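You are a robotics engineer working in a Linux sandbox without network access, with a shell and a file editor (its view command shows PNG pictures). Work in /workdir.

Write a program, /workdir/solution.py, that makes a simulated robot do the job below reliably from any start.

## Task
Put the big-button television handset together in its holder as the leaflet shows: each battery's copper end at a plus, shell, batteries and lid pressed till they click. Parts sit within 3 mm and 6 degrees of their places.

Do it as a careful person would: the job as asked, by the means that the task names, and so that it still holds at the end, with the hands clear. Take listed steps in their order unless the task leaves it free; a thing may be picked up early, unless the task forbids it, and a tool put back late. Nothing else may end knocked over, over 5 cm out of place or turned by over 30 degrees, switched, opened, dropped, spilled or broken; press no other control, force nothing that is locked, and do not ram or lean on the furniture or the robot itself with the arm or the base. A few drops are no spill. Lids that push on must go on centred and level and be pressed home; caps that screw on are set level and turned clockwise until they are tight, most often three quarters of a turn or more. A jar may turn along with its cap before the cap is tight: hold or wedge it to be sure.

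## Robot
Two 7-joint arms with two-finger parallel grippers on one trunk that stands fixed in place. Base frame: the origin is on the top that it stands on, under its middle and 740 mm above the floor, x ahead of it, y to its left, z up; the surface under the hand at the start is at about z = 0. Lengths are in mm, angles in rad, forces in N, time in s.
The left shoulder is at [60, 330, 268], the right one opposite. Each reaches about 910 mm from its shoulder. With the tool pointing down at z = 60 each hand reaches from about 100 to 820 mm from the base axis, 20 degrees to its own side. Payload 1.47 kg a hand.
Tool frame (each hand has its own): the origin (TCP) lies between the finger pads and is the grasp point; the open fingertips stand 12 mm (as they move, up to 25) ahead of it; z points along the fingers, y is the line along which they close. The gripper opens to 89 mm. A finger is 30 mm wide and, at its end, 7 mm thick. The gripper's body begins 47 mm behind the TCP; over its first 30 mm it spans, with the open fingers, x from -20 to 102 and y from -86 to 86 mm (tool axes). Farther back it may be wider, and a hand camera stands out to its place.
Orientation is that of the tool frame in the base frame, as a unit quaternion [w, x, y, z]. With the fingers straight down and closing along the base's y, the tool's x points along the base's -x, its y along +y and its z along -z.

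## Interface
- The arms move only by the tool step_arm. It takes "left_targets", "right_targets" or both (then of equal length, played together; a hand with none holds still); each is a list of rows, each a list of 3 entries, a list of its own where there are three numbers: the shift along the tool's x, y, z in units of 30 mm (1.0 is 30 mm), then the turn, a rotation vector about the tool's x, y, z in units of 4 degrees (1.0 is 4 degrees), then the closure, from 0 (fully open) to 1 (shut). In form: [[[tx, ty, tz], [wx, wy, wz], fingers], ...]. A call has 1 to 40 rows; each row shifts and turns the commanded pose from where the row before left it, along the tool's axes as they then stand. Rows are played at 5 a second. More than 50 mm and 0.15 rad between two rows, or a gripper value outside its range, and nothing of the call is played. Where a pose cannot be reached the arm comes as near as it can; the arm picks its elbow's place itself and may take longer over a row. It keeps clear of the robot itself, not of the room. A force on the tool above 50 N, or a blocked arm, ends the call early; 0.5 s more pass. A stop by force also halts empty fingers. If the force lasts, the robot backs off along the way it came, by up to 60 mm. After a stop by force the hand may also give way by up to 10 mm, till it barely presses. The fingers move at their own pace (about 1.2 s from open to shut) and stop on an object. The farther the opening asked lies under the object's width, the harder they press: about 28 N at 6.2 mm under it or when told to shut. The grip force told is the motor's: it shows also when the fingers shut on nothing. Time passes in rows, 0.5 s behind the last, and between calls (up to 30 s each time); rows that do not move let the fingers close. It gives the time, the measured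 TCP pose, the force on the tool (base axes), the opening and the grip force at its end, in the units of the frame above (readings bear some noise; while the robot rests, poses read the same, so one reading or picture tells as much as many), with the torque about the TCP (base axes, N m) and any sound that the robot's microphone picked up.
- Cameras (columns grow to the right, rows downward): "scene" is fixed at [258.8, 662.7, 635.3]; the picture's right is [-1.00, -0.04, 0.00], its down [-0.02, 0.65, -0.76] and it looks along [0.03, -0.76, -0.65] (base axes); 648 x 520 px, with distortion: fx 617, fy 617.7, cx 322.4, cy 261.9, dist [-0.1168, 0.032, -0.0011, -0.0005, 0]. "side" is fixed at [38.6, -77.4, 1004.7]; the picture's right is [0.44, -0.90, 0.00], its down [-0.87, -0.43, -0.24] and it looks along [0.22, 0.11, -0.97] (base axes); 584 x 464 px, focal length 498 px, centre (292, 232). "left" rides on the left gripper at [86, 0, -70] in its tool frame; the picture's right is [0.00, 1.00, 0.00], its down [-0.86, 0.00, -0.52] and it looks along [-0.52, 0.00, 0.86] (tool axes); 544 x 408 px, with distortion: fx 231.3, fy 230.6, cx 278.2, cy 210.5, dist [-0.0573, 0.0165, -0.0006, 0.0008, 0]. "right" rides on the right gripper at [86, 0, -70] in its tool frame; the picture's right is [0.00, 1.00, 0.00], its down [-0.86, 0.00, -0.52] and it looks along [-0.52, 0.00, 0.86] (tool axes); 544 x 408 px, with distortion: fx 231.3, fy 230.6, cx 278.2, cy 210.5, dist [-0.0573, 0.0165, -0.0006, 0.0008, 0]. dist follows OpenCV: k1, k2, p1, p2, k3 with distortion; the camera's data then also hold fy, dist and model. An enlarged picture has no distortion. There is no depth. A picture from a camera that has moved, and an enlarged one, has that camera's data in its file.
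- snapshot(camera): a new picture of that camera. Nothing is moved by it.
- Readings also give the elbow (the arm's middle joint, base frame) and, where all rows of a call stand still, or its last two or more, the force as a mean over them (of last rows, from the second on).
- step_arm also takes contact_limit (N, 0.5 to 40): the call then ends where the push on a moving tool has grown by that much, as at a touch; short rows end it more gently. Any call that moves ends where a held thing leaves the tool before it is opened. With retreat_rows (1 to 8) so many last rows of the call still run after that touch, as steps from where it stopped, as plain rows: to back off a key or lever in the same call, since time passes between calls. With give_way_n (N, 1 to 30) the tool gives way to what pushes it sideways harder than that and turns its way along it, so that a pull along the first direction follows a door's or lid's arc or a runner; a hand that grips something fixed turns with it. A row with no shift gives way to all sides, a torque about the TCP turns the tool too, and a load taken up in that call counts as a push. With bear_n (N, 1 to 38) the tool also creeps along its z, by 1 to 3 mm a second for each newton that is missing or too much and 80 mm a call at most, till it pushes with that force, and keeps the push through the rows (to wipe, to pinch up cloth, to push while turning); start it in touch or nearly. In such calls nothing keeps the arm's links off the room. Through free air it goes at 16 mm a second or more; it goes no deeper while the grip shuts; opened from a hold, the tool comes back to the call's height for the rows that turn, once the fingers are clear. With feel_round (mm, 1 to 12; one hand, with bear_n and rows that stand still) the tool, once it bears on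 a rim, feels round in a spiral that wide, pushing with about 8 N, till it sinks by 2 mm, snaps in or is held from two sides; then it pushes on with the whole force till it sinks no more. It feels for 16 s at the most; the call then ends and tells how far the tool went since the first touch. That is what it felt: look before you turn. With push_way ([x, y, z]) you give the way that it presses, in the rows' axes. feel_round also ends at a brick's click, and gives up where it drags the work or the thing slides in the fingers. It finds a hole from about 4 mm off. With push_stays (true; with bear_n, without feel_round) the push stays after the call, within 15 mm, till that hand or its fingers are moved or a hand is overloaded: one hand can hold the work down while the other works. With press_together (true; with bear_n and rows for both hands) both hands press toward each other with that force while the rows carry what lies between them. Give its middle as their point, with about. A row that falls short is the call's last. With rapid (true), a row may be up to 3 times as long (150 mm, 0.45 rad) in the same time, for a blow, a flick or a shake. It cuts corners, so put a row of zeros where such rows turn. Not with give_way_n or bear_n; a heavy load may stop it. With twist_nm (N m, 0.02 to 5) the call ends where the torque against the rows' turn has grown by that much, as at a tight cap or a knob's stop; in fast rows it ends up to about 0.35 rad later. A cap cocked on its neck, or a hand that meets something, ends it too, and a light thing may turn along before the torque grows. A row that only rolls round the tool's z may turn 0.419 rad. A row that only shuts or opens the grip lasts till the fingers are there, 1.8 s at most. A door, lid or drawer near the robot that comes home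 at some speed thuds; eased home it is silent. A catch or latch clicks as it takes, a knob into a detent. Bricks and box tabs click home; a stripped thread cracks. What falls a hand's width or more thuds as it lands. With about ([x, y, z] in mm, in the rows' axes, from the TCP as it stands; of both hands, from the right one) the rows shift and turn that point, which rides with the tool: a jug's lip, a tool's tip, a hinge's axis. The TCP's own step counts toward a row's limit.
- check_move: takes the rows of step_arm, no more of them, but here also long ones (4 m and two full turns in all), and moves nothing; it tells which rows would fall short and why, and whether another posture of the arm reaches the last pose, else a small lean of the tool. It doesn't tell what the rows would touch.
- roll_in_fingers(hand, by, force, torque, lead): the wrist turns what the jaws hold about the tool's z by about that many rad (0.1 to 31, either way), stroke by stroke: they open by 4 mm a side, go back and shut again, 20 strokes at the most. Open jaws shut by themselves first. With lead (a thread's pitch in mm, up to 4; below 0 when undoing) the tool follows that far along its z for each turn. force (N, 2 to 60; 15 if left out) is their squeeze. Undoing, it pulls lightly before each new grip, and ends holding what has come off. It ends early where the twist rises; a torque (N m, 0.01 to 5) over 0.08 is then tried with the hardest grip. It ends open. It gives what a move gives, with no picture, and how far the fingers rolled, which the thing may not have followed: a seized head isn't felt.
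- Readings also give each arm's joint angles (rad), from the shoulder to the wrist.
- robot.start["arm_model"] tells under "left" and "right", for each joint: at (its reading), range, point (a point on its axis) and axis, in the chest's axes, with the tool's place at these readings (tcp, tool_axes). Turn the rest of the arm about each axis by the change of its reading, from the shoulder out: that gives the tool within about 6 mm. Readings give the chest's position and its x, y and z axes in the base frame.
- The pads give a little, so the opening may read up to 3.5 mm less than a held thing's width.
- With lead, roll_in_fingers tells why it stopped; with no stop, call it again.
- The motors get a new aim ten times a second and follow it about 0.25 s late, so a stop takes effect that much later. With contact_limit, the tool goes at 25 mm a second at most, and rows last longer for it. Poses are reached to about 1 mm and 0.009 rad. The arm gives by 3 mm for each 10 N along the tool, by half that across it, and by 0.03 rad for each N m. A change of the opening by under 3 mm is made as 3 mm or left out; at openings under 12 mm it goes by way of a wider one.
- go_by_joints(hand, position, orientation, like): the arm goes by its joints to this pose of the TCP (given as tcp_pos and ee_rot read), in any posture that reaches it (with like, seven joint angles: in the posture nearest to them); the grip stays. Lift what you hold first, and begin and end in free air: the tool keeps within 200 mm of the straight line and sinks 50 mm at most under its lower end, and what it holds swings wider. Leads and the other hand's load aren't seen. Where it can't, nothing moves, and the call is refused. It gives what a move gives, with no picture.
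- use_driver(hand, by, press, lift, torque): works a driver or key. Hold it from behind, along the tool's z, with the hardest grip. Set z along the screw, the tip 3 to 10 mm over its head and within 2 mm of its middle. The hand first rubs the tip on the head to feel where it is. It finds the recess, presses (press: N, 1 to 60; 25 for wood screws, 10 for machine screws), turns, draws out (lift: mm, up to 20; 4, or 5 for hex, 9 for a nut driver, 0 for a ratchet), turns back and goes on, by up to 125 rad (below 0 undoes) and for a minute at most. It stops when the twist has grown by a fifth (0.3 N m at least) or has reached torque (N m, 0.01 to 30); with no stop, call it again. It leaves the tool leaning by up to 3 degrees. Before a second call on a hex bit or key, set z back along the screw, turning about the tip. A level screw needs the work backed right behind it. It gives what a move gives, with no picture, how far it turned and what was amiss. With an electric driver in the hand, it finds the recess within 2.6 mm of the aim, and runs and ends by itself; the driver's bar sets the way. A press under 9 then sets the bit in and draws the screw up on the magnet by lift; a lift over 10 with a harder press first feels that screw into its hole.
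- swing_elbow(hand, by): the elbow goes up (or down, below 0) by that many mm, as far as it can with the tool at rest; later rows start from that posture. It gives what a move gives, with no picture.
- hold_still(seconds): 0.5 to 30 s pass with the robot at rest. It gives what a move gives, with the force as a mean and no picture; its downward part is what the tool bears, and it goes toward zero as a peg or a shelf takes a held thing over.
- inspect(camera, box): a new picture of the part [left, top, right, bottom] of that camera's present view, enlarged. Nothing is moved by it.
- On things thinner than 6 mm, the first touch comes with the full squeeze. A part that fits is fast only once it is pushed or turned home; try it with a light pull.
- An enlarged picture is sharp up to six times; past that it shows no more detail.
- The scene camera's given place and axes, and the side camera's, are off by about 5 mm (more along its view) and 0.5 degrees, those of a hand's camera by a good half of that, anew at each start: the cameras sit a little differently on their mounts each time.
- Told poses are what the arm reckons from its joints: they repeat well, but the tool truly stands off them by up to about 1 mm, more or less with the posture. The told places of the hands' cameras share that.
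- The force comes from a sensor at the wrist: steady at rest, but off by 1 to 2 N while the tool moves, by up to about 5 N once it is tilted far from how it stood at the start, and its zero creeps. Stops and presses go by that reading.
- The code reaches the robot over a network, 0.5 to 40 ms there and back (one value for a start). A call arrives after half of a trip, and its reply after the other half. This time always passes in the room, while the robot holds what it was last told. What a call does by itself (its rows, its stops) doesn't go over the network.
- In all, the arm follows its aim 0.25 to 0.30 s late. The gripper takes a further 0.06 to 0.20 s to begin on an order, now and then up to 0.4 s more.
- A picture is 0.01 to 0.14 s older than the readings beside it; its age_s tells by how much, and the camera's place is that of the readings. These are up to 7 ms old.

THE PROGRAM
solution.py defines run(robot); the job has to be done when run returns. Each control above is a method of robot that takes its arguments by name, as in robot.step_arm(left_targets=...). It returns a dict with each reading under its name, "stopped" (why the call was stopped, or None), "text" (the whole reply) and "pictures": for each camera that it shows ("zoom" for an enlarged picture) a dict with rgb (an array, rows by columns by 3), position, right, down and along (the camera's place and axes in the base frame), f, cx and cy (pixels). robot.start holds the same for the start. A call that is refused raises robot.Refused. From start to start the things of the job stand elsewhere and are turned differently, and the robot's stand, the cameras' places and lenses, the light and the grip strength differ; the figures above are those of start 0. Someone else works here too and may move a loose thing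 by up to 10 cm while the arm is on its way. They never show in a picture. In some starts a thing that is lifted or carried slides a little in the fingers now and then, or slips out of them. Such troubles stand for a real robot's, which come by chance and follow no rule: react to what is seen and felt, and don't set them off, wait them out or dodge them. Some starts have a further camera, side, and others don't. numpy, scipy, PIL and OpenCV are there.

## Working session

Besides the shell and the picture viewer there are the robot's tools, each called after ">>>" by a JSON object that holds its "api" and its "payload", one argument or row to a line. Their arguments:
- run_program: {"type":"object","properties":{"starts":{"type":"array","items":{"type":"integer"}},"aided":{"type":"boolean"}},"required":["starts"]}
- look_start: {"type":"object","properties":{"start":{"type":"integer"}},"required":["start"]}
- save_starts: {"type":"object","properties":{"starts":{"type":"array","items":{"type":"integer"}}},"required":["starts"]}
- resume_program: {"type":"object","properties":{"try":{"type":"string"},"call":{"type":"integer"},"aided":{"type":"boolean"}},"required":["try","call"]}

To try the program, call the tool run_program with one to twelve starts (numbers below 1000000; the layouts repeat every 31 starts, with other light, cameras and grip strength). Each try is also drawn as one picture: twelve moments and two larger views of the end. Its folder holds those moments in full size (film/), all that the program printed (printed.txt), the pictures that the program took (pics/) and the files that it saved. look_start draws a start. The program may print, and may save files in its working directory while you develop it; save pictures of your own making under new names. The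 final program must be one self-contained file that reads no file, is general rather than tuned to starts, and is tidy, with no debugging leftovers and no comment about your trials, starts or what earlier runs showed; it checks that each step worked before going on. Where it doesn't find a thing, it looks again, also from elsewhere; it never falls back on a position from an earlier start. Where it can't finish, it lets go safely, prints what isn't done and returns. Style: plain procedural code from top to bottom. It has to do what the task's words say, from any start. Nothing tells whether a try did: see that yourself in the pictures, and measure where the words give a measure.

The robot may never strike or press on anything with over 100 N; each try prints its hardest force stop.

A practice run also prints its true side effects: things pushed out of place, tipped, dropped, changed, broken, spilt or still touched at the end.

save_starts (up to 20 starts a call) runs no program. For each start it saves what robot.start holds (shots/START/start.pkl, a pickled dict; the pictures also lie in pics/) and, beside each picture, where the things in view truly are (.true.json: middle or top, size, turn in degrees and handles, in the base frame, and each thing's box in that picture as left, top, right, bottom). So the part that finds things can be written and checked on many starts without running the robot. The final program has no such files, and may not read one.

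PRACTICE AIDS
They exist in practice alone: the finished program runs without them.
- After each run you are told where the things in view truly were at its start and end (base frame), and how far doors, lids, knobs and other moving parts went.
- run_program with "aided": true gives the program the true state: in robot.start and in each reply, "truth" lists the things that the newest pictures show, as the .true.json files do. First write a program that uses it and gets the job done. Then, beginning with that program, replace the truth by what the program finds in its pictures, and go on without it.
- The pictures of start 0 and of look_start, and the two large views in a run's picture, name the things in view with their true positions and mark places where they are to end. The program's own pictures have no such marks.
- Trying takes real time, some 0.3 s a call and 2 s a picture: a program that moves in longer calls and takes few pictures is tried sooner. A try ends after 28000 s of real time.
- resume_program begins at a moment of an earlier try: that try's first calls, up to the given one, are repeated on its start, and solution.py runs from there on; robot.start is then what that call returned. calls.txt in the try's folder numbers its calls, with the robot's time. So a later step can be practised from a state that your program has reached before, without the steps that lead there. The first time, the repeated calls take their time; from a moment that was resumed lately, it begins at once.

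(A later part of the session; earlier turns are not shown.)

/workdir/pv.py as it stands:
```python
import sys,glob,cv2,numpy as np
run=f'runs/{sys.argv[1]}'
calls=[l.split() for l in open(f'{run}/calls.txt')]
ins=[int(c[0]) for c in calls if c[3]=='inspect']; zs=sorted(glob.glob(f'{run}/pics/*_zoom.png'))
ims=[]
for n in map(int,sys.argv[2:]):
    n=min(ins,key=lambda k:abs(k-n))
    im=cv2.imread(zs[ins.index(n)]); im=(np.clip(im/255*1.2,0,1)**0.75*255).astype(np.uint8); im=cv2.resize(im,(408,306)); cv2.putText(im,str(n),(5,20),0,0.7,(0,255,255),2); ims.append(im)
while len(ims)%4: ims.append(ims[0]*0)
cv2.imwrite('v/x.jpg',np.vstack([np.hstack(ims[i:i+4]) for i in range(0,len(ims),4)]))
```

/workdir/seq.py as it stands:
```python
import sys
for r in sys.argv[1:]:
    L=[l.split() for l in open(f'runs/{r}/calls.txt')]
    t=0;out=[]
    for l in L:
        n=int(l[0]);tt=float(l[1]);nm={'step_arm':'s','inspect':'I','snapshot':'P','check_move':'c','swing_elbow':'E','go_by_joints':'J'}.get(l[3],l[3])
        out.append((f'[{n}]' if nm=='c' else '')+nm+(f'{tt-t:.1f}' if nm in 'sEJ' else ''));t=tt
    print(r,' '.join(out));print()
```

>>> {"api": "run_program", "payload": {
  "starts": [243,244,245,246,247,248,249,250,251,252,253,254]
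}}

```text
start 243: the program ran to its end; ended at 402 s after 319 calls; force stops 0; side effects: none; picture: runs/102_start243/film.png
truly, at the start (base frame, mm): round button middle [402.0, 153.0, 8.0], turned 38.0 degrees; rocker button middle [167.0, 239.0, 8.0], turned -95.0 degrees; rocker button middle [327.0, 254.0, 8.0], turned -82.0 degrees; big round button middle [204.0, 100.0, 8.0], turned -124.0 degrees; square button middle [448.0, 249.0, 8.0], turned -33.0 degrees; square button middle [108.0, 128.0, 8.0], turned -53.0 degrees; square button middle [250.0, 203.0, 8.0], turned -8.0 degrees; square button middle [326.0, 198.0, 8.0], turned -122.0 degrees; circuit board middle [409.0, 6.0, 17.0], turned -89.0 degrees; handset back shell middle [125.0, -56.0, 10.0], turned -98.0 degrees; copper-ended battery middle [211.0, -236.0, 5.0], turned 133.0 degrees; copper-ended battery middle [340.0, -163.0, 13.0], turned -80.0 degrees; battery lid middle [389.0, -162.0, 18.0], turned -82.0 degrees; battery rest middle [340.0, -168.0, 9.0], turned -82.0 degrees; handset leaflet middle [569.0, 6.0, 133.0], turned -88.0 degrees; router middle [524.0, -288.0, 80.0], turned -90.0 degrees
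truly, at the end (base frame, mm): round button middle [316.0, -64.0, 19.0], turned -2.0 degrees; rocker button middle [317.0, -31.0, 19.0], turned -90.0 degrees; rocker button middle [292.0, -31.0, 19.0], turned -90.0 degrees; big round button middle [304.0, 7.0, 19.0], turned -89.0 degrees; square button middle [317.0, 39.0, 19.0], turned 0.0 degrees; square button middle [292.0, 39.0, 19.0], turned -1.0 degrees; square button middle [318.0, 67.0, 19.0], turned 0.0 degrees; square button middle [292.0, 67.0, 19.0], turned 180.0 degrees; circuit board middle [305.0, 9.0, 32.0], turned -90.0 degrees; handset back shell middle [305.0, 10.0, 33.0], turned -90.0 degrees; copper-ended battery middle [297.0, 59.0, 37.0], turned -90.0 degrees; copper-ended battery middle [312.0, 59.0, 37.0], turned 90.0 degrees; battery lid middle [304.0, 59.0, 43.0], turned -90.0 degrees; network plug middle [360.0, -473.0, 7.0], turned -90.0 degrees
The handset is put together.

start 244: the program ran to its end; ended at 366 s after 282 calls; force stops 0; side effects: none; picture: runs/102_start244/film.png
truly, at the start (base frame, mm): round button middle [441.0, 128.0, 8.0], turned -25.0 degrees; rocker button middle [144.0, 117.0, 8.0], turned -87.0 degrees; rocker button middle [395.0, 112.0, 8.0], turned 55.0 degrees; big round button middle [340.0, 110.0, 8.0], turned -72.0 degrees; square button middle [380.0, 201.0, 8.0], turned 133.0 degrees; square button middle [240.0, 107.0, 8.0], turned 15.0 degrees; square button middle [241.0, 177.0, 8.0], turned 25.0 degrees; square button middle [445.0, 84.0, 8.0], turned 108.0 degrees; circuit board middle [459.0, -57.0, 17.0], turned -89.0 degrees; handset back shell middle [173.0, -47.0, 10.0], turned -149.0 degrees; copper-ended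 battery middle [247.0, -154.0, 5.0], turned 37.0 degrees; copper-ended battery middle [446.0, -285.0, 5.0], turned 178.0 degrees; battery lid middle [359.0, -220.0, 18.0], turned -91.0 degrees; router middle [574.0, -338.0, 80.0], turned -90.0 degrees; battery rest middle [309.0, -219.0, 9.0], turned -91.0 degrees; handset leaflet middle [600.0, -24.0, 133.0], turned -89.0 degrees
truly, at the end (base frame, mm): round button middle [367.0, -112.0, 19.0], turned 0.0 degrees; rocker button middle [343.0, -79.0, 19.0], turned -90.0 degrees; rocker button middle [368.0, -79.0, 19.0], turned 90.0 degrees; big round button middle [356.0, -41.0, 19.0], turned -89.0 degrees; square button middle [368.0, -9.0, 19.0], turned 90.0 degrees; square button middle [343.0, -9.0, 19.0], turned 0.0 degrees; square button middle [368.0, 19.0, 19.0], turned 0.0 degrees; square button middle [343.0, 19.0, 19.0], turned 90.0 degrees; circuit board middle [356.0, -39.0, 32.0], turned -90.0 degrees; handset back shell middle [356.0, -39.0, 33.0], turned -90.0 degrees; copper-ended battery middle [349.0, 10.0, 37.0], turned -90.0 degrees; copper-ended battery middle [363.0, 10.0, 37.0], turned 90.0 degrees; battery lid middle [356.0, 10.0, 43.0], turned -90.0 degrees; network plug middle [410.0, -523.0, 7.0], turned -90.0 degrees; video lead middle [294.0, -405.0, 3.0]
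The handset is put together.

start 245: the program ran to its end; ended at 425 s after 330 calls; force stops 0; side effects: none; picture: runs/102_start245/film.png
truly, at the start (base frame, mm): round button middle [410.0, 190.0, 8.0], turned -91.0 degrees; rocker button middle [237.0, 174.0, 8.0], turned 32.0 degrees; rocker button middle [450.0, 93.0, 8.0], turned 32.0 degrees; big round button middle [280.0, 98.0, 8.0], turned -116.0 degrees; square button middle [457.0, 155.0, 8.0], turned 117.0 degrees; square button middle [130.0, 109.0, 8.0], turned 18.0 degrees; square button middle [424.0, 225.0, 8.0], turned -91.0 degrees; square button middle [385.0, 128.0, 8.0], turned -42.0 degrees; circuit board middle [445.0, -65.0, 17.0], turned -90.0 degrees; handset back shell middle [159.0, -18.0, 10.0], turned 56.0 degrees; copper-ended battery middle [256.0, -213.0, 13.0], turned -93.0 degrees; copper-ended battery middle [415.0, -292.0, 5.0], turned -140.0 degrees; battery lid middle [365.0, -218.0, 18.0], turned -93.0 degrees; handset front shell middle [355.0, -40.0, 24.0], turned -90.0 degrees; handset leaflet middle [613.0, -44.0, 133.0], turned -93.0 degrees; battery rest middle [315.0, -216.0, 9.0], turned -93.0 degrees
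truly, at the end (base frame, mm): round button middle [366.0, -113.0, 19.0], turned -89.0 degrees; rocker button middle [368.0, -80.0, 19.0], turned 90.0 degrees; rocker button middle [343.0, -80.0, 19.0], turned 90.0 degrees; big round button middle [355.0, -41.0, 19.0], turned -89.0 degrees; square button middle [368.0, -10.0, 19.0], turned 90.0 degrees; square button middle [343.0, -9.0, 19.0], turned -1.0 degrees; square button middle [368.0, 18.0, 19.0], turned -90.0 degrees; square button middle [343.0, 18.0, 19.0], turned -90.0 degrees; circuit board middle [355.0, -40.0, 32.0], turned -90.0 degrees; handset back shell middle [355.0, -39.0, 33.0], turned -89.0 degrees; copper-ended battery middle [348.0, 10.0, 37.0], turned -89.0 degrees; copper-ended battery middle [362.0, 10.0, 37.0], turned 91.0 degrees; battery lid middle [355.0, 10.0, 44.0], turned -89.0 degrees; network plug middle [410.0, -523.0, 7.0], turned -90.0 degrees; video lead middle [294.0, -405.0, 3.0]
The handset is put together.

start 246: the program ran to its end; ended at 474 s after 366 calls; force stops 0; side effects: none; picture: runs/102_start246/film.png
truly, at the start (base frame, mm): round button middle [430.0, 124.0, 8.0], turned -33.0 degrees; rocker button middle [287.0, 82.0, 8.0], turned -76.0 degrees; rocker button middle [477.0, 178.0, 8.0], turned 1.0 degrees; big round button middle [189.0, 12.0, 8.0], turned -100.0 degrees; square button middle [407.0, 192.0, 8.0], turned 162.0 degrees; square button middle [220.0, 64.0, 8.0], turned 163.0 degrees; square button middle [270.0, 156.0, 8.0], turned 133.0 degrees; square button middle [352.0, 147.0, 8.0], turned 32.0 degrees; circuit board middle [447.0, -15.0, 17.0], turned -92.0 degrees; handset back shell middle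 [171.0, -130.0, 10.0], turned -77.0 degrees; copper-ended battery middle [340.0, -240.0, 13.0], turned 169.0 degrees; copper-ended battery middle [233.0, -306.0, 5.0], turned 169.0 degrees; battery lid middle [438.0, -202.0, 18.0], turned -88.0 degrees; battery rest middle [388.0, -204.0, 9.0], turned -88.0 degrees; handset leaflet middle [617.0, -62.0, 133.0], turned -90.0 degrees; router middle [574.0, -338.0, 80.0], turned -90.0 degrees
truly, at the end (base frame, mm): round button middle [367.0, -112.0, 19.0], turned -90.0 degrees; rocker button middle [368.0, -79.0, 19.0], turned -90.0 degrees; rocker button middle [343.0, -79.0, 19.0], turned -90.0 degrees; big round button middle [356.0, -41.0, 19.0], turned -90.0 degrees; square button middle [368.0, -9.0, 19.0], turned -180.0 degrees; square button middle [343.0, -9.0, 19.0], turned 180.0 degrees; square button middle [368.0, 19.0, 19.0], turned 90.0 degrees; square button middle [343.0, 19.0, 19.0], turned 0.0 degrees; circuit board middle [356.0, -39.0, 32.0], turned -90.0 degrees; handset back shell middle [356.0, -39.0, 33.0], turned -90.0 degrees; copper-ended battery middle [348.0, 10.0, 37.0], turned -90.0 degrees; copper-ended battery middle [362.0, 10.0, 37.0], turned 90.0 degrees; battery lid middle [355.0, 10.0, 43.0], turned -90.0 degrees; network plug middle [410.0, -523.0, 7.0], turned -90.0 degrees; video lead middle [294.0, -405.0, 3.0]
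The handset is put together.

start 247: the program ran to its end; ended at 525 s after 384 calls; force stops 0; side effects: none; picture: runs/102_start247/film.png
truly, at the start (base frame, mm): round button middle [456.0, 78.0, 8.0], turned 9.0 degrees; rocker button middle [255.0, 152.0, 8.0], turned -155.0 degrees; rocker button middle [378.0, 152.0, 8.0], turned -112.0 degrees; big round button middle [312.0, 124.0, 8.0], turned -54.0 degrees; square button middle [450.0, 238.0, 8.0], turned 173.0 degrees; square button middle [124.0, -71.0, 8.0], turned 96.0 degrees; square button middle [248.0, 201.0, 8.0], turned 2.0 degrees; square button middle [260.0, 32.0, 8.0], turned -10.0 degrees; circuit board middle [462.0, -48.0, 17.0], turned -89.0 degrees; handset back shell middle [211.0, -97.0, 10.0], turned 89.0 degrees; copper-ended battery middle [138.0, -138.0, 5.0], turned -155.0 degrees; copper-ended battery middle [389.0, -286.0, 10.0], turned 120.0 degrees; battery lid middle [452.0, -222.0, 18.0], turned -79.0 degrees; handset front shell middle [355.0, -40.0, 24.0], turned -90.0 degrees; battery rest middle [403.0, -231.0, 9.0], turned -79.0 degrees; ribbed rest middle [462.0, -48.0, 6.0], turned -89.0 degrees
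truly, at the end (base frame, mm): round button middle [366.0, -113.0, 19.0], turned 0.0 degrees; rocker button middle [343.0, -79.0, 19.0], turned 90.0 degrees; rocker button middle [368.0, -80.0, 19.0], turned -90.0 degrees; big round button middle [355.0, -41.0, 19.0], turned -91.0 degrees; square button middle [368.0, -9.0, 19.0], turned -180.0 degrees; square button middle [343.0, -9.0, 19.0], turned 90.0 degrees; square button middle [368.0, 19.0, 19.0], turned 0.0 degrees; square button middle [343.0, 19.0, 19.0], turned 0.0 degrees; circuit board middle [355.0, -39.0, 32.0], turned -90.0 degrees; handset back shell middle [355.0, -39.0, 33.0], turned -90.0 degrees; copper-ended battery middle [348.0, 10.0, 37.0], turned -90.0 degrees; copper-ended battery middle [362.0, 10.0, 37.0], turned 90.0 degrees; battery lid middle [355.0, 10.0, 44.0], turned -89.0 degrees; network plug middle [410.0, -523.0, 7.0], turned -90.0 degrees; video lead middle [294.0, -405.0, 3.0]
The handset is put together.

start 248: the program ran to its end; ended at 412 s after 324 calls; force stops 0; side effects: none; picture: runs/102_start248/film.png
truly, at the start (base frame, mm): round button middle [478.0, 65.0, 8.0], turned 172.0 degrees; rocker button middle [356.0, 202.0, 8.0], turned -58.0 degrees; rocker button middle [412.0, 118.0, 8.0], turned 179.0 degrees; big round button middle [332.0, 151.0, 8.0], turned -110.0 degrees; square button middle [454.0, 213.0, 8.0], turned 127.0 degrees; square button middle [253.0, 35.0, 8.0], turned 92.0 degrees; square button middle [239.0, 149.0, 8.0], turned -70.0 degrees; square button middle [251.0, 0.0, 8.0], turned -167.0 degrees; circuit board middle [461.0, -56.0, 17.0], turned -89.0 degrees; handset back shell middle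 [168.0, -37.0, 10.0], turned -109.0 degrees; copper-ended battery middle [199.0, -187.0, 5.0], turned -44.0 degrees; copper-ended battery middle [237.0, -294.0, 5.0], turned 53.0 degrees; battery lid middle [411.0, -214.0, 18.0], turned -91.0 degrees; handset leaflet middle [614.0, 5.0, 133.0], turned -94.0 degrees; handset front shell middle [355.0, -40.0, 24.0], turned -90.0 degrees; battery rest middle [361.0, -213.0, 9.0], turned -91.0 degrees
truly, at the end (base frame, mm): round button middle [367.0, -113.0, 19.0], turned -178.0 degrees; rocker button middle [368.0, -80.0, 19.0], turned -90.0 degrees; rocker button middle [343.0, -80.0, 19.0], turned -90.0 degrees; big round button middle [355.0, -42.0, 19.0], turned -89.0 degrees; square button middle [368.0, -10.0, 19.0], turned 90.0 degrees; square button middle [343.0, -10.0, 19.0], turned 89.0 degrees; square button middle [368.0, 18.0, 19.0], turned -89.0 degrees; square button middle [343.0, 18.0, 19.0], turned -179.0 degrees; circuit board middle [356.0, -39.0, 32.0], turned -90.0 degrees; handset back shell middle [356.0, -40.0, 33.0], turned -90.0 degrees; copper-ended battery middle [363.0, 9.0, 37.0], turned 90.0 degrees; copper-ended battery middle [348.0, 9.0, 37.0], turned -90.0 degrees; battery lid middle [355.0, 9.0, 43.0], turned -90.0 degrees; network plug middle [410.0, -523.0, 7.0], turned -90.0 degrees; video lead middle [294.0, -405.0, 3.0]
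The handset is put together.

start 249: the program ran to its end; ended at 413 s after 315 calls; force stops 0; side effects: none; picture: runs/102_start249/film.png
truly, at the start (base frame, mm): round button middle [410.0, 248.0, 8.0], turned -117.0 degrees; rocker button middle [245.0, 257.0, 8.0], turned -148.0 degrees; rocker button middle [300.0, 310.0, 8.0], turned 121.0 degrees; big round button middle [244.0, 161.0, 8.0], turned -111.0 degrees; square button middle [464.0, 381.0, 8.0], turned 116.0 degrees; square button middle [359.0, 202.0, 8.0], turned -145.0 degrees; square button middle [472.0, 194.0, 8.0], turned 67.0 degrees; square button middle [423.0, 163.0, 8.0], turned -39.0 degrees; circuit board middle [452.0, 35.0, 17.0], turned -90.0 degrees; handset back shell middle [127.0, 144.0, 10.0], turned -77.0 degrees; copper-ended battery middle [311.0, -144.0, 13.0], turned -106.0 degrees; copper-ended battery middle [266.0, -57.0, 5.0], turned 157.0 degrees; battery lid middle [416.0, -174.0, 18.0], turned -106.0 degrees; handset leaflet middle [610.0, 55.0, 133.0], turned -90.0 degrees; ribbed rest middle [452.0, 35.0, 6.0], turned -90.0 degrees; handset front shell middle [355.0, 60.0, 24.0], turned -90.0 degrees
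truly, at the end (base frame, mm): round button middle [367.0, -12.0, 19.0], turned -174.0 degrees; rocker button middle [343.0, 21.0, 19.0], turned 90.0 degrees; rocker button middle [368.0, 21.0, 19.0], turned 89.0 degrees; big round button middle [356.0, 59.0, 19.0], turned -92.0 degrees; square button middle [343.0, 91.0, 19.0], turned 180.0 degrees; square button middle [368.0, 119.0, 19.0], turned 90.0 degrees; square button middle [343.0, 119.0, 19.0], turned -90.0 degrees; circuit board middle [356.0, 61.0, 32.0], turned -90.0 degrees; handset back shell middle [356.0, 61.0, 33.0], turned -90.0 degrees; copper-ended battery middle [348.0, 110.0, 37.0], turned -90.0 degrees; copper-ended battery middle [363.0, 110.0, 37.0], turned 90.0 degrees; battery lid middle [356.0, 110.0, 43.0], turned -90.0 degrees
The handset is put together.

start 250: the program ran to its end; ended at 412 s after 314 calls; force stops 0; side effects: none; picture: runs/102_start250/film.png
truly, at the start (base frame, mm): round button middle [454.0, 145.0, 8.0], turned 14.0 degrees; rocker button middle [191.0, 158.0, 8.0], turned -78.0 degrees; rocker button middle [410.0, 200.0, 8.0], turned -99.0 degrees; big round button middle [249.0, 50.0, 8.0], turned -96.0 degrees; square button middle [333.0, 224.0, 8.0], turned 122.0 degrees; square button middle [171.0, 61.0, 8.0], turned -119.0 degrees; square button middle [320.0, 161.0, 8.0], turned 109.0 degrees; square button middle [487.0, 105.0, 8.0], turned -105.0 degrees; circuit board middle [474.0, -20.0, 17.0], turned -86.0 degrees; handset back shell middle [183.0, -101.0, 10.0], turned 105.0 degrees; copper-ended battery middle [337.0, -322.0, 5.0], turned -55.0 degrees; copper-ended battery middle [363.0, -216.0, 13.0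], turned -100.0 degrees; battery lid middle [427.0, -228.0, 18.0], turned -100.0 degrees; battery rest middle [378.0, -219.0, 9.0], turned -100.0 degrees; router middle [574.0, -338.0, 80.0], turned -90.0 degrees; video plug middle [408.0, -353.0, 6.0], turned -90.0 degrees
truly, at the end (base frame, mm): round button middle [367.0, -112.0, 19.0], turned 0.0 degrees; rocker button middle [368.0, -79.0, 19.0], turned -90.0 degrees; rocker button middle [343.0, -79.0, 19.0], turned -90.0 degrees; big round button middle [356.0, -41.0, 19.0], turned -89.0 degrees; square button middle [368.0, -9.0, 19.0], turned 90.0 degrees; square button middle [343.0, -9.0, 19.0], turned 180.0 degrees; square button middle [368.0, 19.0, 19.0], turned 89.0 degrees; square button middle [343.0, 18.0, 19.0], turned -90.0 degrees; circuit board middle [355.0, -39.0, 32.0], turned -90.0 degrees; handset back shell middle [356.0, -39.0, 33.0], turned -90.0 degrees; copper-ended battery middle [363.0, 10.0, 37.0], turned 90.0 degrees; copper-ended battery middle [348.0, 10.0, 37.0], turned -90.0 degrees; battery lid middle [356.0, 10.0, 43.0], turned -90.0 degrees; network plug middle [410.0, -523.0, 7.0], turned -90.0 degrees; video lead middle [294.0, -405.0, 3.0]
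The handset is put together.

start 251: the program ran to its end; ended at 806 s after 543 calls; force stops 0; side effects: none; picture: runs/102_start251/film.png
truly, at the start (base frame, mm): round button middle [452.0, 143.0, 8.0], turned -138.0 degrees; rocker button middle [200.0, 164.0, 8.0], turned 74.0 degrees; rocker button middle [272.0, 175.0, 8.0], turned -100.0 degrees; big round button middle [316.0, 148.0, 8.0], turned -75.0 degrees; square button middle [443.0, 186.0, 8.0], turned -13.0 degrees; square button middle [221.0, 81.0, 8.0], turned 86.0 degrees; square button middle [374.0, 238.0, 8.0], turned -139.0 degrees; square button middle [273.0, 118.0, 8.0], turned -111.0 degrees; circuit board middle [469.0, -42.0, 17.0], turned -89.0 degrees; handset back shell middle [152.0, -64.0, 10.0], turned -110.0 degrees; copper-ended battery middle [281.0, -273.0, 12.0], turned 105.0 degrees; copper-ended battery middle [376.0, -307.0, 5.0], turned 151.0 degrees; battery lid middle [390.0, -206.0, 18.0], turned -78.0 degrees; handset leaflet middle [618.0, 5.0, 133.0], turned -93.0 degrees; ribbed rest middle [469.0, -42.0, 6.0], turned -89.0 degrees; handset front shell middle [355.0, -40.0, 24.0], turned -90.0 degrees
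truly, at the end (base frame, mm): round button middle [367.0, -113.0, 19.0], turned 180.0 degrees; rocker button middle [343.0, -80.0, 19.0], turned 90.0 degrees; rocker button middle [369.0, -81.0, 19.0], turned -90.0 degrees; big round button middle [355.0, -42.0, 19.0], turned -91.0 degrees; square button middle [368.0, -10.0, 19.0], turned 0.0 degrees; square button middle [343.0, -10.0, 19.0], turned 88.0 degrees; square button middle [368.0, 18.0, 19.0], turned -178.0 degrees; square button middle [343.0, 18.0, 19.0], turned -90.0 degrees; circuit board middle [356.0, -41.0, 32.0], turned -90.0 degrees; handset back shell middle [356.0, -40.0, 33.0], turned -90.0 degrees; copper-ended battery middle [363.0, 9.0, 37.0], turned 89.0 degrees; copper-ended battery middle [348.0, 9.0, 37.0], turned -89.0 degrees; battery lid middle [356.0, 9.0, 43.0], turned -90.0 degrees; network plug middle [410.0, -523.0, 7.0], turned -90.0 degrees; video lead middle [294.0, -405.0, 3.0]
The handset is put together.

start 252: the program ran to its end; ended at 439 s after 367 calls; force stops 0; side effects: none; picture: runs/102_start252/film.png
truly, at the start (base frame, mm): round button middle [493.0, 177.0, 8.0], turned 77.0 degrees; rocker button middle [109.0, 140.0, 8.0], turned 158.0 degrees; rocker button middle [421.0, 149.0, 8.0], turned 25.0 degrees; big round button middle [324.0, 117.0, 8.0], turned -79.0 degrees; square button middle [463.0, 251.0, 8.0], turned -61.0 degrees; square button middle [274.0, 179.0, 8.0], turned -23.0 degrees; square button middle [234.0, 176.0, 8.0], turned -28.0 degrees; square button middle [389.0, 88.0, 8.0], turned 91.0 degrees; circuit board middle [461.0, -25.0, 17.0], turned -85.0 degrees; handset back shell middle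 [205.0, 10.0, 10.0], turned -132.0 degrees; copper-ended battery middle [332.0, -276.0, 11.0], turned -94.0 degrees; copper-ended battery middle [440.0, -292.0, 5.0], turned 174.0 degrees; battery lid middle [464.0, -227.0, 18.0], turned -89.0 degrees; handset front shell middle [355.0, -40.0, 24.0], turned -90.0 degrees; battery rest middle [414.0, -228.0, 9.0], turned -89.0 degrees; ribbed rest middle [461.0, -25.0, 6.0], turned -85.0 degrees
truly, at the end (base frame, mm): round button middle [367.0, -112.0, 19.0], turned 88.0 degrees; rocker button middle [368.0, -79.0, 19.0], turned 89.0 degrees; rocker button middle [343.0, -80.0, 19.0], turned 90.0 degrees; big round button middle [356.0, -42.0, 19.0], turned -89.0 degrees; square button middle [368.0, -10.0, 19.0], turned -90.0 degrees; square button middle [343.0, -9.0, 19.0], turned 0.0 degrees; square button middle [368.0, 19.0, 19.0], turned 0.0 degrees; square button middle [343.0, 18.0, 19.0], turned 91.0 degrees; circuit board middle [356.0, -40.0, 32.0], turned -90.0 degrees; handset back shell middle [356.0, -40.0, 33.0], turned -90.0 degrees; copper-ended battery middle [363.0, 9.0, 37.0], turned 89.0 degrees; copper-ended battery middle [348.0, 9.0, 37.0], turned -90.0 degrees; battery lid middle [356.0, 10.0, 44.0], turned -90.0 degrees; network plug middle [410.0, -523.0, 7.0], turned -90.0 degrees; video lead middle [293.0, -405.0, 3.0]
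The handset is put together.

start 253: the program ran to its end; ended at 649 s after 457 calls; force stops 0; side effects: none; picture: runs/102_start253/film.png
truly, at the start (base frame, mm): round button middle [469.0, 128.0, 8.0], turned 22.0 degrees; rocker button middle [301.0, 256.0, 8.0], turned -100.0 degrees; rocker button middle [412.0, 170.0, 8.0], turned -113.0 degrees; big round button middle [326.0, 131.0, 8.0], turned -78.0 degrees; square button middle [526.0, 174.0, 8.0], turned 92.0 degrees; square button middle [281.0, 123.0, 8.0], turned 178.0 degrees; square button middle [368.0, 245.0, 8.0], turned 16.0 degrees; square button middle [402.0, 120.0, 8.0], turned 109.0 degrees; circuit board middle [458.0, -19.0, 17.0], turned -91.0 degrees; handset back shell middle [158.0, 20.0, 10.0], turned 82.0 degrees; copper-ended battery middle [230.0, -254.0, 13.0], turned -88.0 degrees; copper-ended battery middle [297.0, -264.0, 13.0], turned -82.0 degrees; battery lid middle [361.0, -256.0, 18.0], turned -82.0 degrees; handset front shell middle [355.0, -40.0, 24.0], turned -90.0 degrees; battery rest middle [312.0, -262.0, 9.0], turned -82.0 degrees; handset leaflet middle [609.0, -66.0, 133.0], turned -88.0 degrees
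truly, at the end (base frame, mm): round button middle [366.0, -113.0, 19.0], turned -1.0 degrees; rocker button middle [343.0, -81.0, 19.0], turned -89.0 degrees; rocker button middle [368.0, -81.0, 19.0], turned -90.0 degrees; big round button middle [355.0, -42.0, 19.0], turned -89.0 degrees; square button middle [343.0, -10.0, 19.0], turned -179.0 degrees; square button middle [368.0, 17.0, 19.0], turned 1.0 degrees; square button middle [343.0, 18.0, 19.0], turned 89.0 degrees; circuit board middle [355.0, -41.0, 32.0], turned -90.0 degrees; handset back shell middle [355.0, -41.0, 33.0], turned -90.0 degrees; copper-ended battery middle [362.0, 8.0, 37.0], turned 90.0 degrees; copper-ended battery middle [348.0, 8.0, 37.0], turned -90.0 degrees; battery lid middle [355.0, 8.0, 44.0], turned -90.0 degrees; network plug middle [410.0, -523.0, 7.0], turned -90.0 degrees; video lead middle [293.0, -405.0, 3.0]
The handset is put together.

start 254: the program ran to its end; ended at 551 s after 411 calls; force stops 0; side effects: none; picture: runs/102_start254/film.png
truly, at the start (base frame, mm): round button middle [471.0, 88.0, 8.0], turned -99.0 degrees; rocker button middle [324.0, 180.0, 8.0], turned 43.0 degrees; rocker button middle [401.0, 234.0, 8.0], turned 13.0 degrees; big round button middle [336.0, 124.0, 8.0], turned 126.0 degrees; square button middle [472.0, 178.0, 8.0], turned 139.0 degrees; square button middle [211.0, 110.0, 8.0], turned -126.0 degrees; square button middle [303.0, 269.0, 8.0], turned -101.0 degrees; square button middle [413.0, 175.0, 8.0], turned -33.0 degrees; circuit board middle [471.0, -52.0, 17.0], turned -91.0 degrees; handset back shell middle [205.0, -33.0, 10.0], turned 73.0 degrees; copper-ended battery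 middle [243.0, -230.0, 5.0], turned 18.0 degrees; copper-ended battery middle [310.0, -265.0, 13.0], turned -73.0 degrees; battery lid middle [371.0, -246.0, 18.0], turned -73.0 degrees; handset front shell middle [355.0, -40.0, 24.0], turned -90.0 degrees; ribbed rest middle [471.0, -52.0, 6.0], turned -91.0 degrees; handset leaflet middle [620.0, -45.0, 133.0], turned -92.0 degrees
truly, at the end (base frame, mm): round button middle [366.0, -112.0, 19.0], turned -90.0 degrees; rocker button middle [367.0, -79.0, 19.0], turned 90.0 degrees; rocker button middle [342.0, -80.0, 19.0], turned -90.0 degrees; big round button middle [355.0, -41.0, 19.0], turned 89.0 degrees; square button middle [368.0, -9.0, 19.0], turned 90.0 degrees; square button middle [343.0, -10.0, 19.0], turned 179.0 degrees; square button middle [368.0, 18.0, 19.0], turned -90.0 degrees; square button middle [342.0, 19.0, 19.0], turned 0.0 degrees; circuit board middle [355.0, -39.0, 32.0], turned -90.0 degrees; handset back shell middle [355.0, -39.0, 33.0], turned -90.0 degrees; copper-ended battery middle [348.0, 10.0, 37.0], turned -90.0 degrees; copper-ended battery middle [362.0, 10.0, 37.0], turned 90.0 degrees; battery lid middle [355.0, 10.0, 43.0], turned -90.0 degrees; network plug middle [410.0, -523.0, 7.0], turned -90.0 degrees; video lead middle [293.0, -405.0, 3.0]
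The handset is put together.
```

```bash
cd /workdir; cat > chk.py <<'E'
import sys,glob,cv2,numpy as np
rows=[]
for r in sys.argv[1:]:
    run=f'runs/{r}'
    calls=[l.split() for l in open(f'{run}/calls.txt')]
    ins=[int(c[0]) for c in calls if c[3]=='inspect']; zs=sorted(glob.glob(f'{run}/pics/*_zoom.png'))
    # the look-over is the last run of exactly eight zooms after a move
    names={int(c[0]):c[3] for c in calls}
    starts=[n for n in ins if names.get(n-1) in('step_arm','swing_elbow') and all(names.get(n+k)=='inspect' for k in range(8))]
    n=starts[-1]
    ims=[cv2.resize((np.clip(cv2.imread(zs[ins.index(n+k)])/255*1.2,0,1)**0.75*255).astype(np.uint8),(200,150)) for k in range(8)]
    row=np.hstack(ims); cv2.putText(row,f'{r} {n}',(5,16),0,0.5,(0,255,255),1); rows.append(row)
cv2.imwrite('v/x.jpg',np.vstack(rows))
E
python chk.py 102_start249 102_start253; for s in 246 247 251 253 254; do python seq.py 102_start$s | sed -E 's/ [sE][0-9.]+//g; s/ I/i/g'; done
```

```text
102_start246i Piiiiiiiiiiiiiiiii [32]c Piiiiiiiiiiiii [49]ciiii [62]ciiii [77]c Piiiii [85]c Piii [91]ciiii [104]ciiii [121]ciiii [145]ciiii [171]ci [178]c Pi [183]ci [186]ciiii [202]ciiii [218]ciiiiiiii [228]ciiiiiiii [246]ciiiiiiii [272]cii [276]cii [295]ciiii [314]cii [327]ciiii [346]ciiii

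102_start247iiii Piiiiiiiiiiiiiiiii [39]c Piiiiiiiiii [53]ciiii [67]cii [79]c Piiiii [87]ci [90]ciiii [110]ciiii [128]ciiii [143]ciiii [158]ciiii [175]ciiii [191]ciiii [207]ciiiiiiii [217]ciiiiiiii [236]ciiiiii [262]ciiiiii [281]c Pii [287]ci [290]ciiiiiiii [316]cii [320]ciiii [341]c J4.0iiii [364]ciiii

102_start251i Piiiiiiiiiiiiiiiii [32]c Piiiiiiiiiiiii [49]ciiii [64]ciii [79]c Piiii [86]ci [89]ciiii [106]ciiii [124]ciiii [143]ciiii [172]ciiii [188]cii [200]c Pi [204]ci [207]ciiii [220]ciiii [236]ciiiiiiii [246]ciiiiiiii [264]ciiiiii [282]c Pi [286]ci [289]ciiiiiiii [315]cii [319]ciiii [338]ciii [352]c Pi [356]ci [359]c [368]c Pi [372]ci [375]c [385]cii [390]c Pi [394]ci [397]c [401]c Pi [405]ci [408]c [412]c Piii [418]c Piii [424]ci [427]c Pii [432]c Pi [436]ci [439]c Pii [444]ci [447]c Pi [451]ci [454]c Pii [459]c P [462]c Pi [466]ci [469]c Pi [473]ci [477]c Pi [482]ci [487]c Pi [491]ci [494]c [504]ciiii [523]ciiii

102_start253i Piiiiiiiiiiiiiiiii [32]c Piiiiiiiiiiiii [49]ciiii [66]cii [78]c Piiiii [86]ci [90]ciiii [109]c Piii [115]c Pii [120]c P [124]c P [127]c Piiii [134]c Piii [140]c Pi [144]c Pii [150]c Pii [156]c Pi [160]c P [163]c Pi [167]c P [170]c Piiii [177]c Pi [181]c Pii [186]c Piiii [193]c Piiii [200]c Pii [205]ci [208]c [223]ciiii [238]ciiii [260]ciiii [274]ciiii [287]ciiii [307]ciiii [320]ciiiiiiii [330]ciiiiiiii [348]ciiiiii [371]ciiiiiiii [395]cii [399]ciiii [418]ciiii [438]ciiii

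102_start254iiii Piiiiiiiiiiiii J1.8iiii [39]c Piiiiiiiiiiiiii [56]ciiii [71]ciiii [88]c Piiiiiii [98]ciiii [114]ciiii [127]c Pii [132]c Pii [137]ciiii [150]ciiii [163]ciiii [176]ciiii [192]ciiiiiiii [202]ciiiiiiii [220]ciiii J1.2iiii [248]cii [252]cii [259]c Pi [264]ci [269]c [274]c Pi [278]ci [281]c [291]ciiii [310]cii [317]c Pi [321]ci [324]c [334]ciiii [353]cii [358]c Piiiii [366]c [367]c [368]c [369]c [370]c Piii [376]ci [379]c [390]ciiii
```

View /workdir/v/x.jpg

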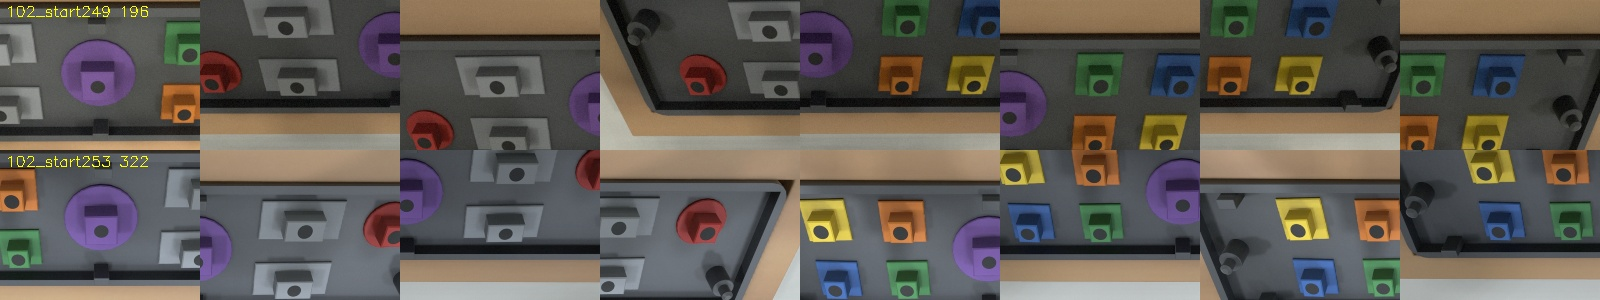

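```bash
cd /workdir; python seq.py 102_start253 | grep -o '\[86\].*\[115\]'; python pv.py 102_start253 98 108 112 118 130 136 147 158 174 189 203 207; cp v/x.jpg v/y.jpg; python seq.py 102_start251 | grep -o '\[338\].*\[412\]'; python pv.py 102_start251 342 346 355 358 374 387 396 407 426 446 468 493
```

```text
[86]c s2.0 I E6.5 [90]c E0.9 s1.4 I s3.3 s1.4 E1.0 s3.6 I I s1.7 s1.6 s1.0 s1.0 s1.0 s1.2 s1.4 s1.0 I [109]c s1.8 P I I I [115]
[338]c s1.0 I s2.5 I s3.6 s1.4 s2.0 s1.5 s0.8 s1.2 s1.4 s1.6 I [352]c s3.8 P I [356]c s1.6 I [359]c s3.6 s4.0 s1.5 s1.6 s2.2 s0.8 s1.2 s1.4 [368]c s4.0 P I [372]c s1.6 I [375]c s3.6 s4.3 s1.6 s1.4 s2.0 s0.8 s2.8 s1.0 s1.4 [385]c s1.8 I s1.9 I [390]c s3.1 P I [394]c s1.6 I [397]c s1.4 s2.5 s1.4 [401]c s1.6 P I [405]c s1.6 I [408]c s5.9 s2.5 s1.4 [412]
```

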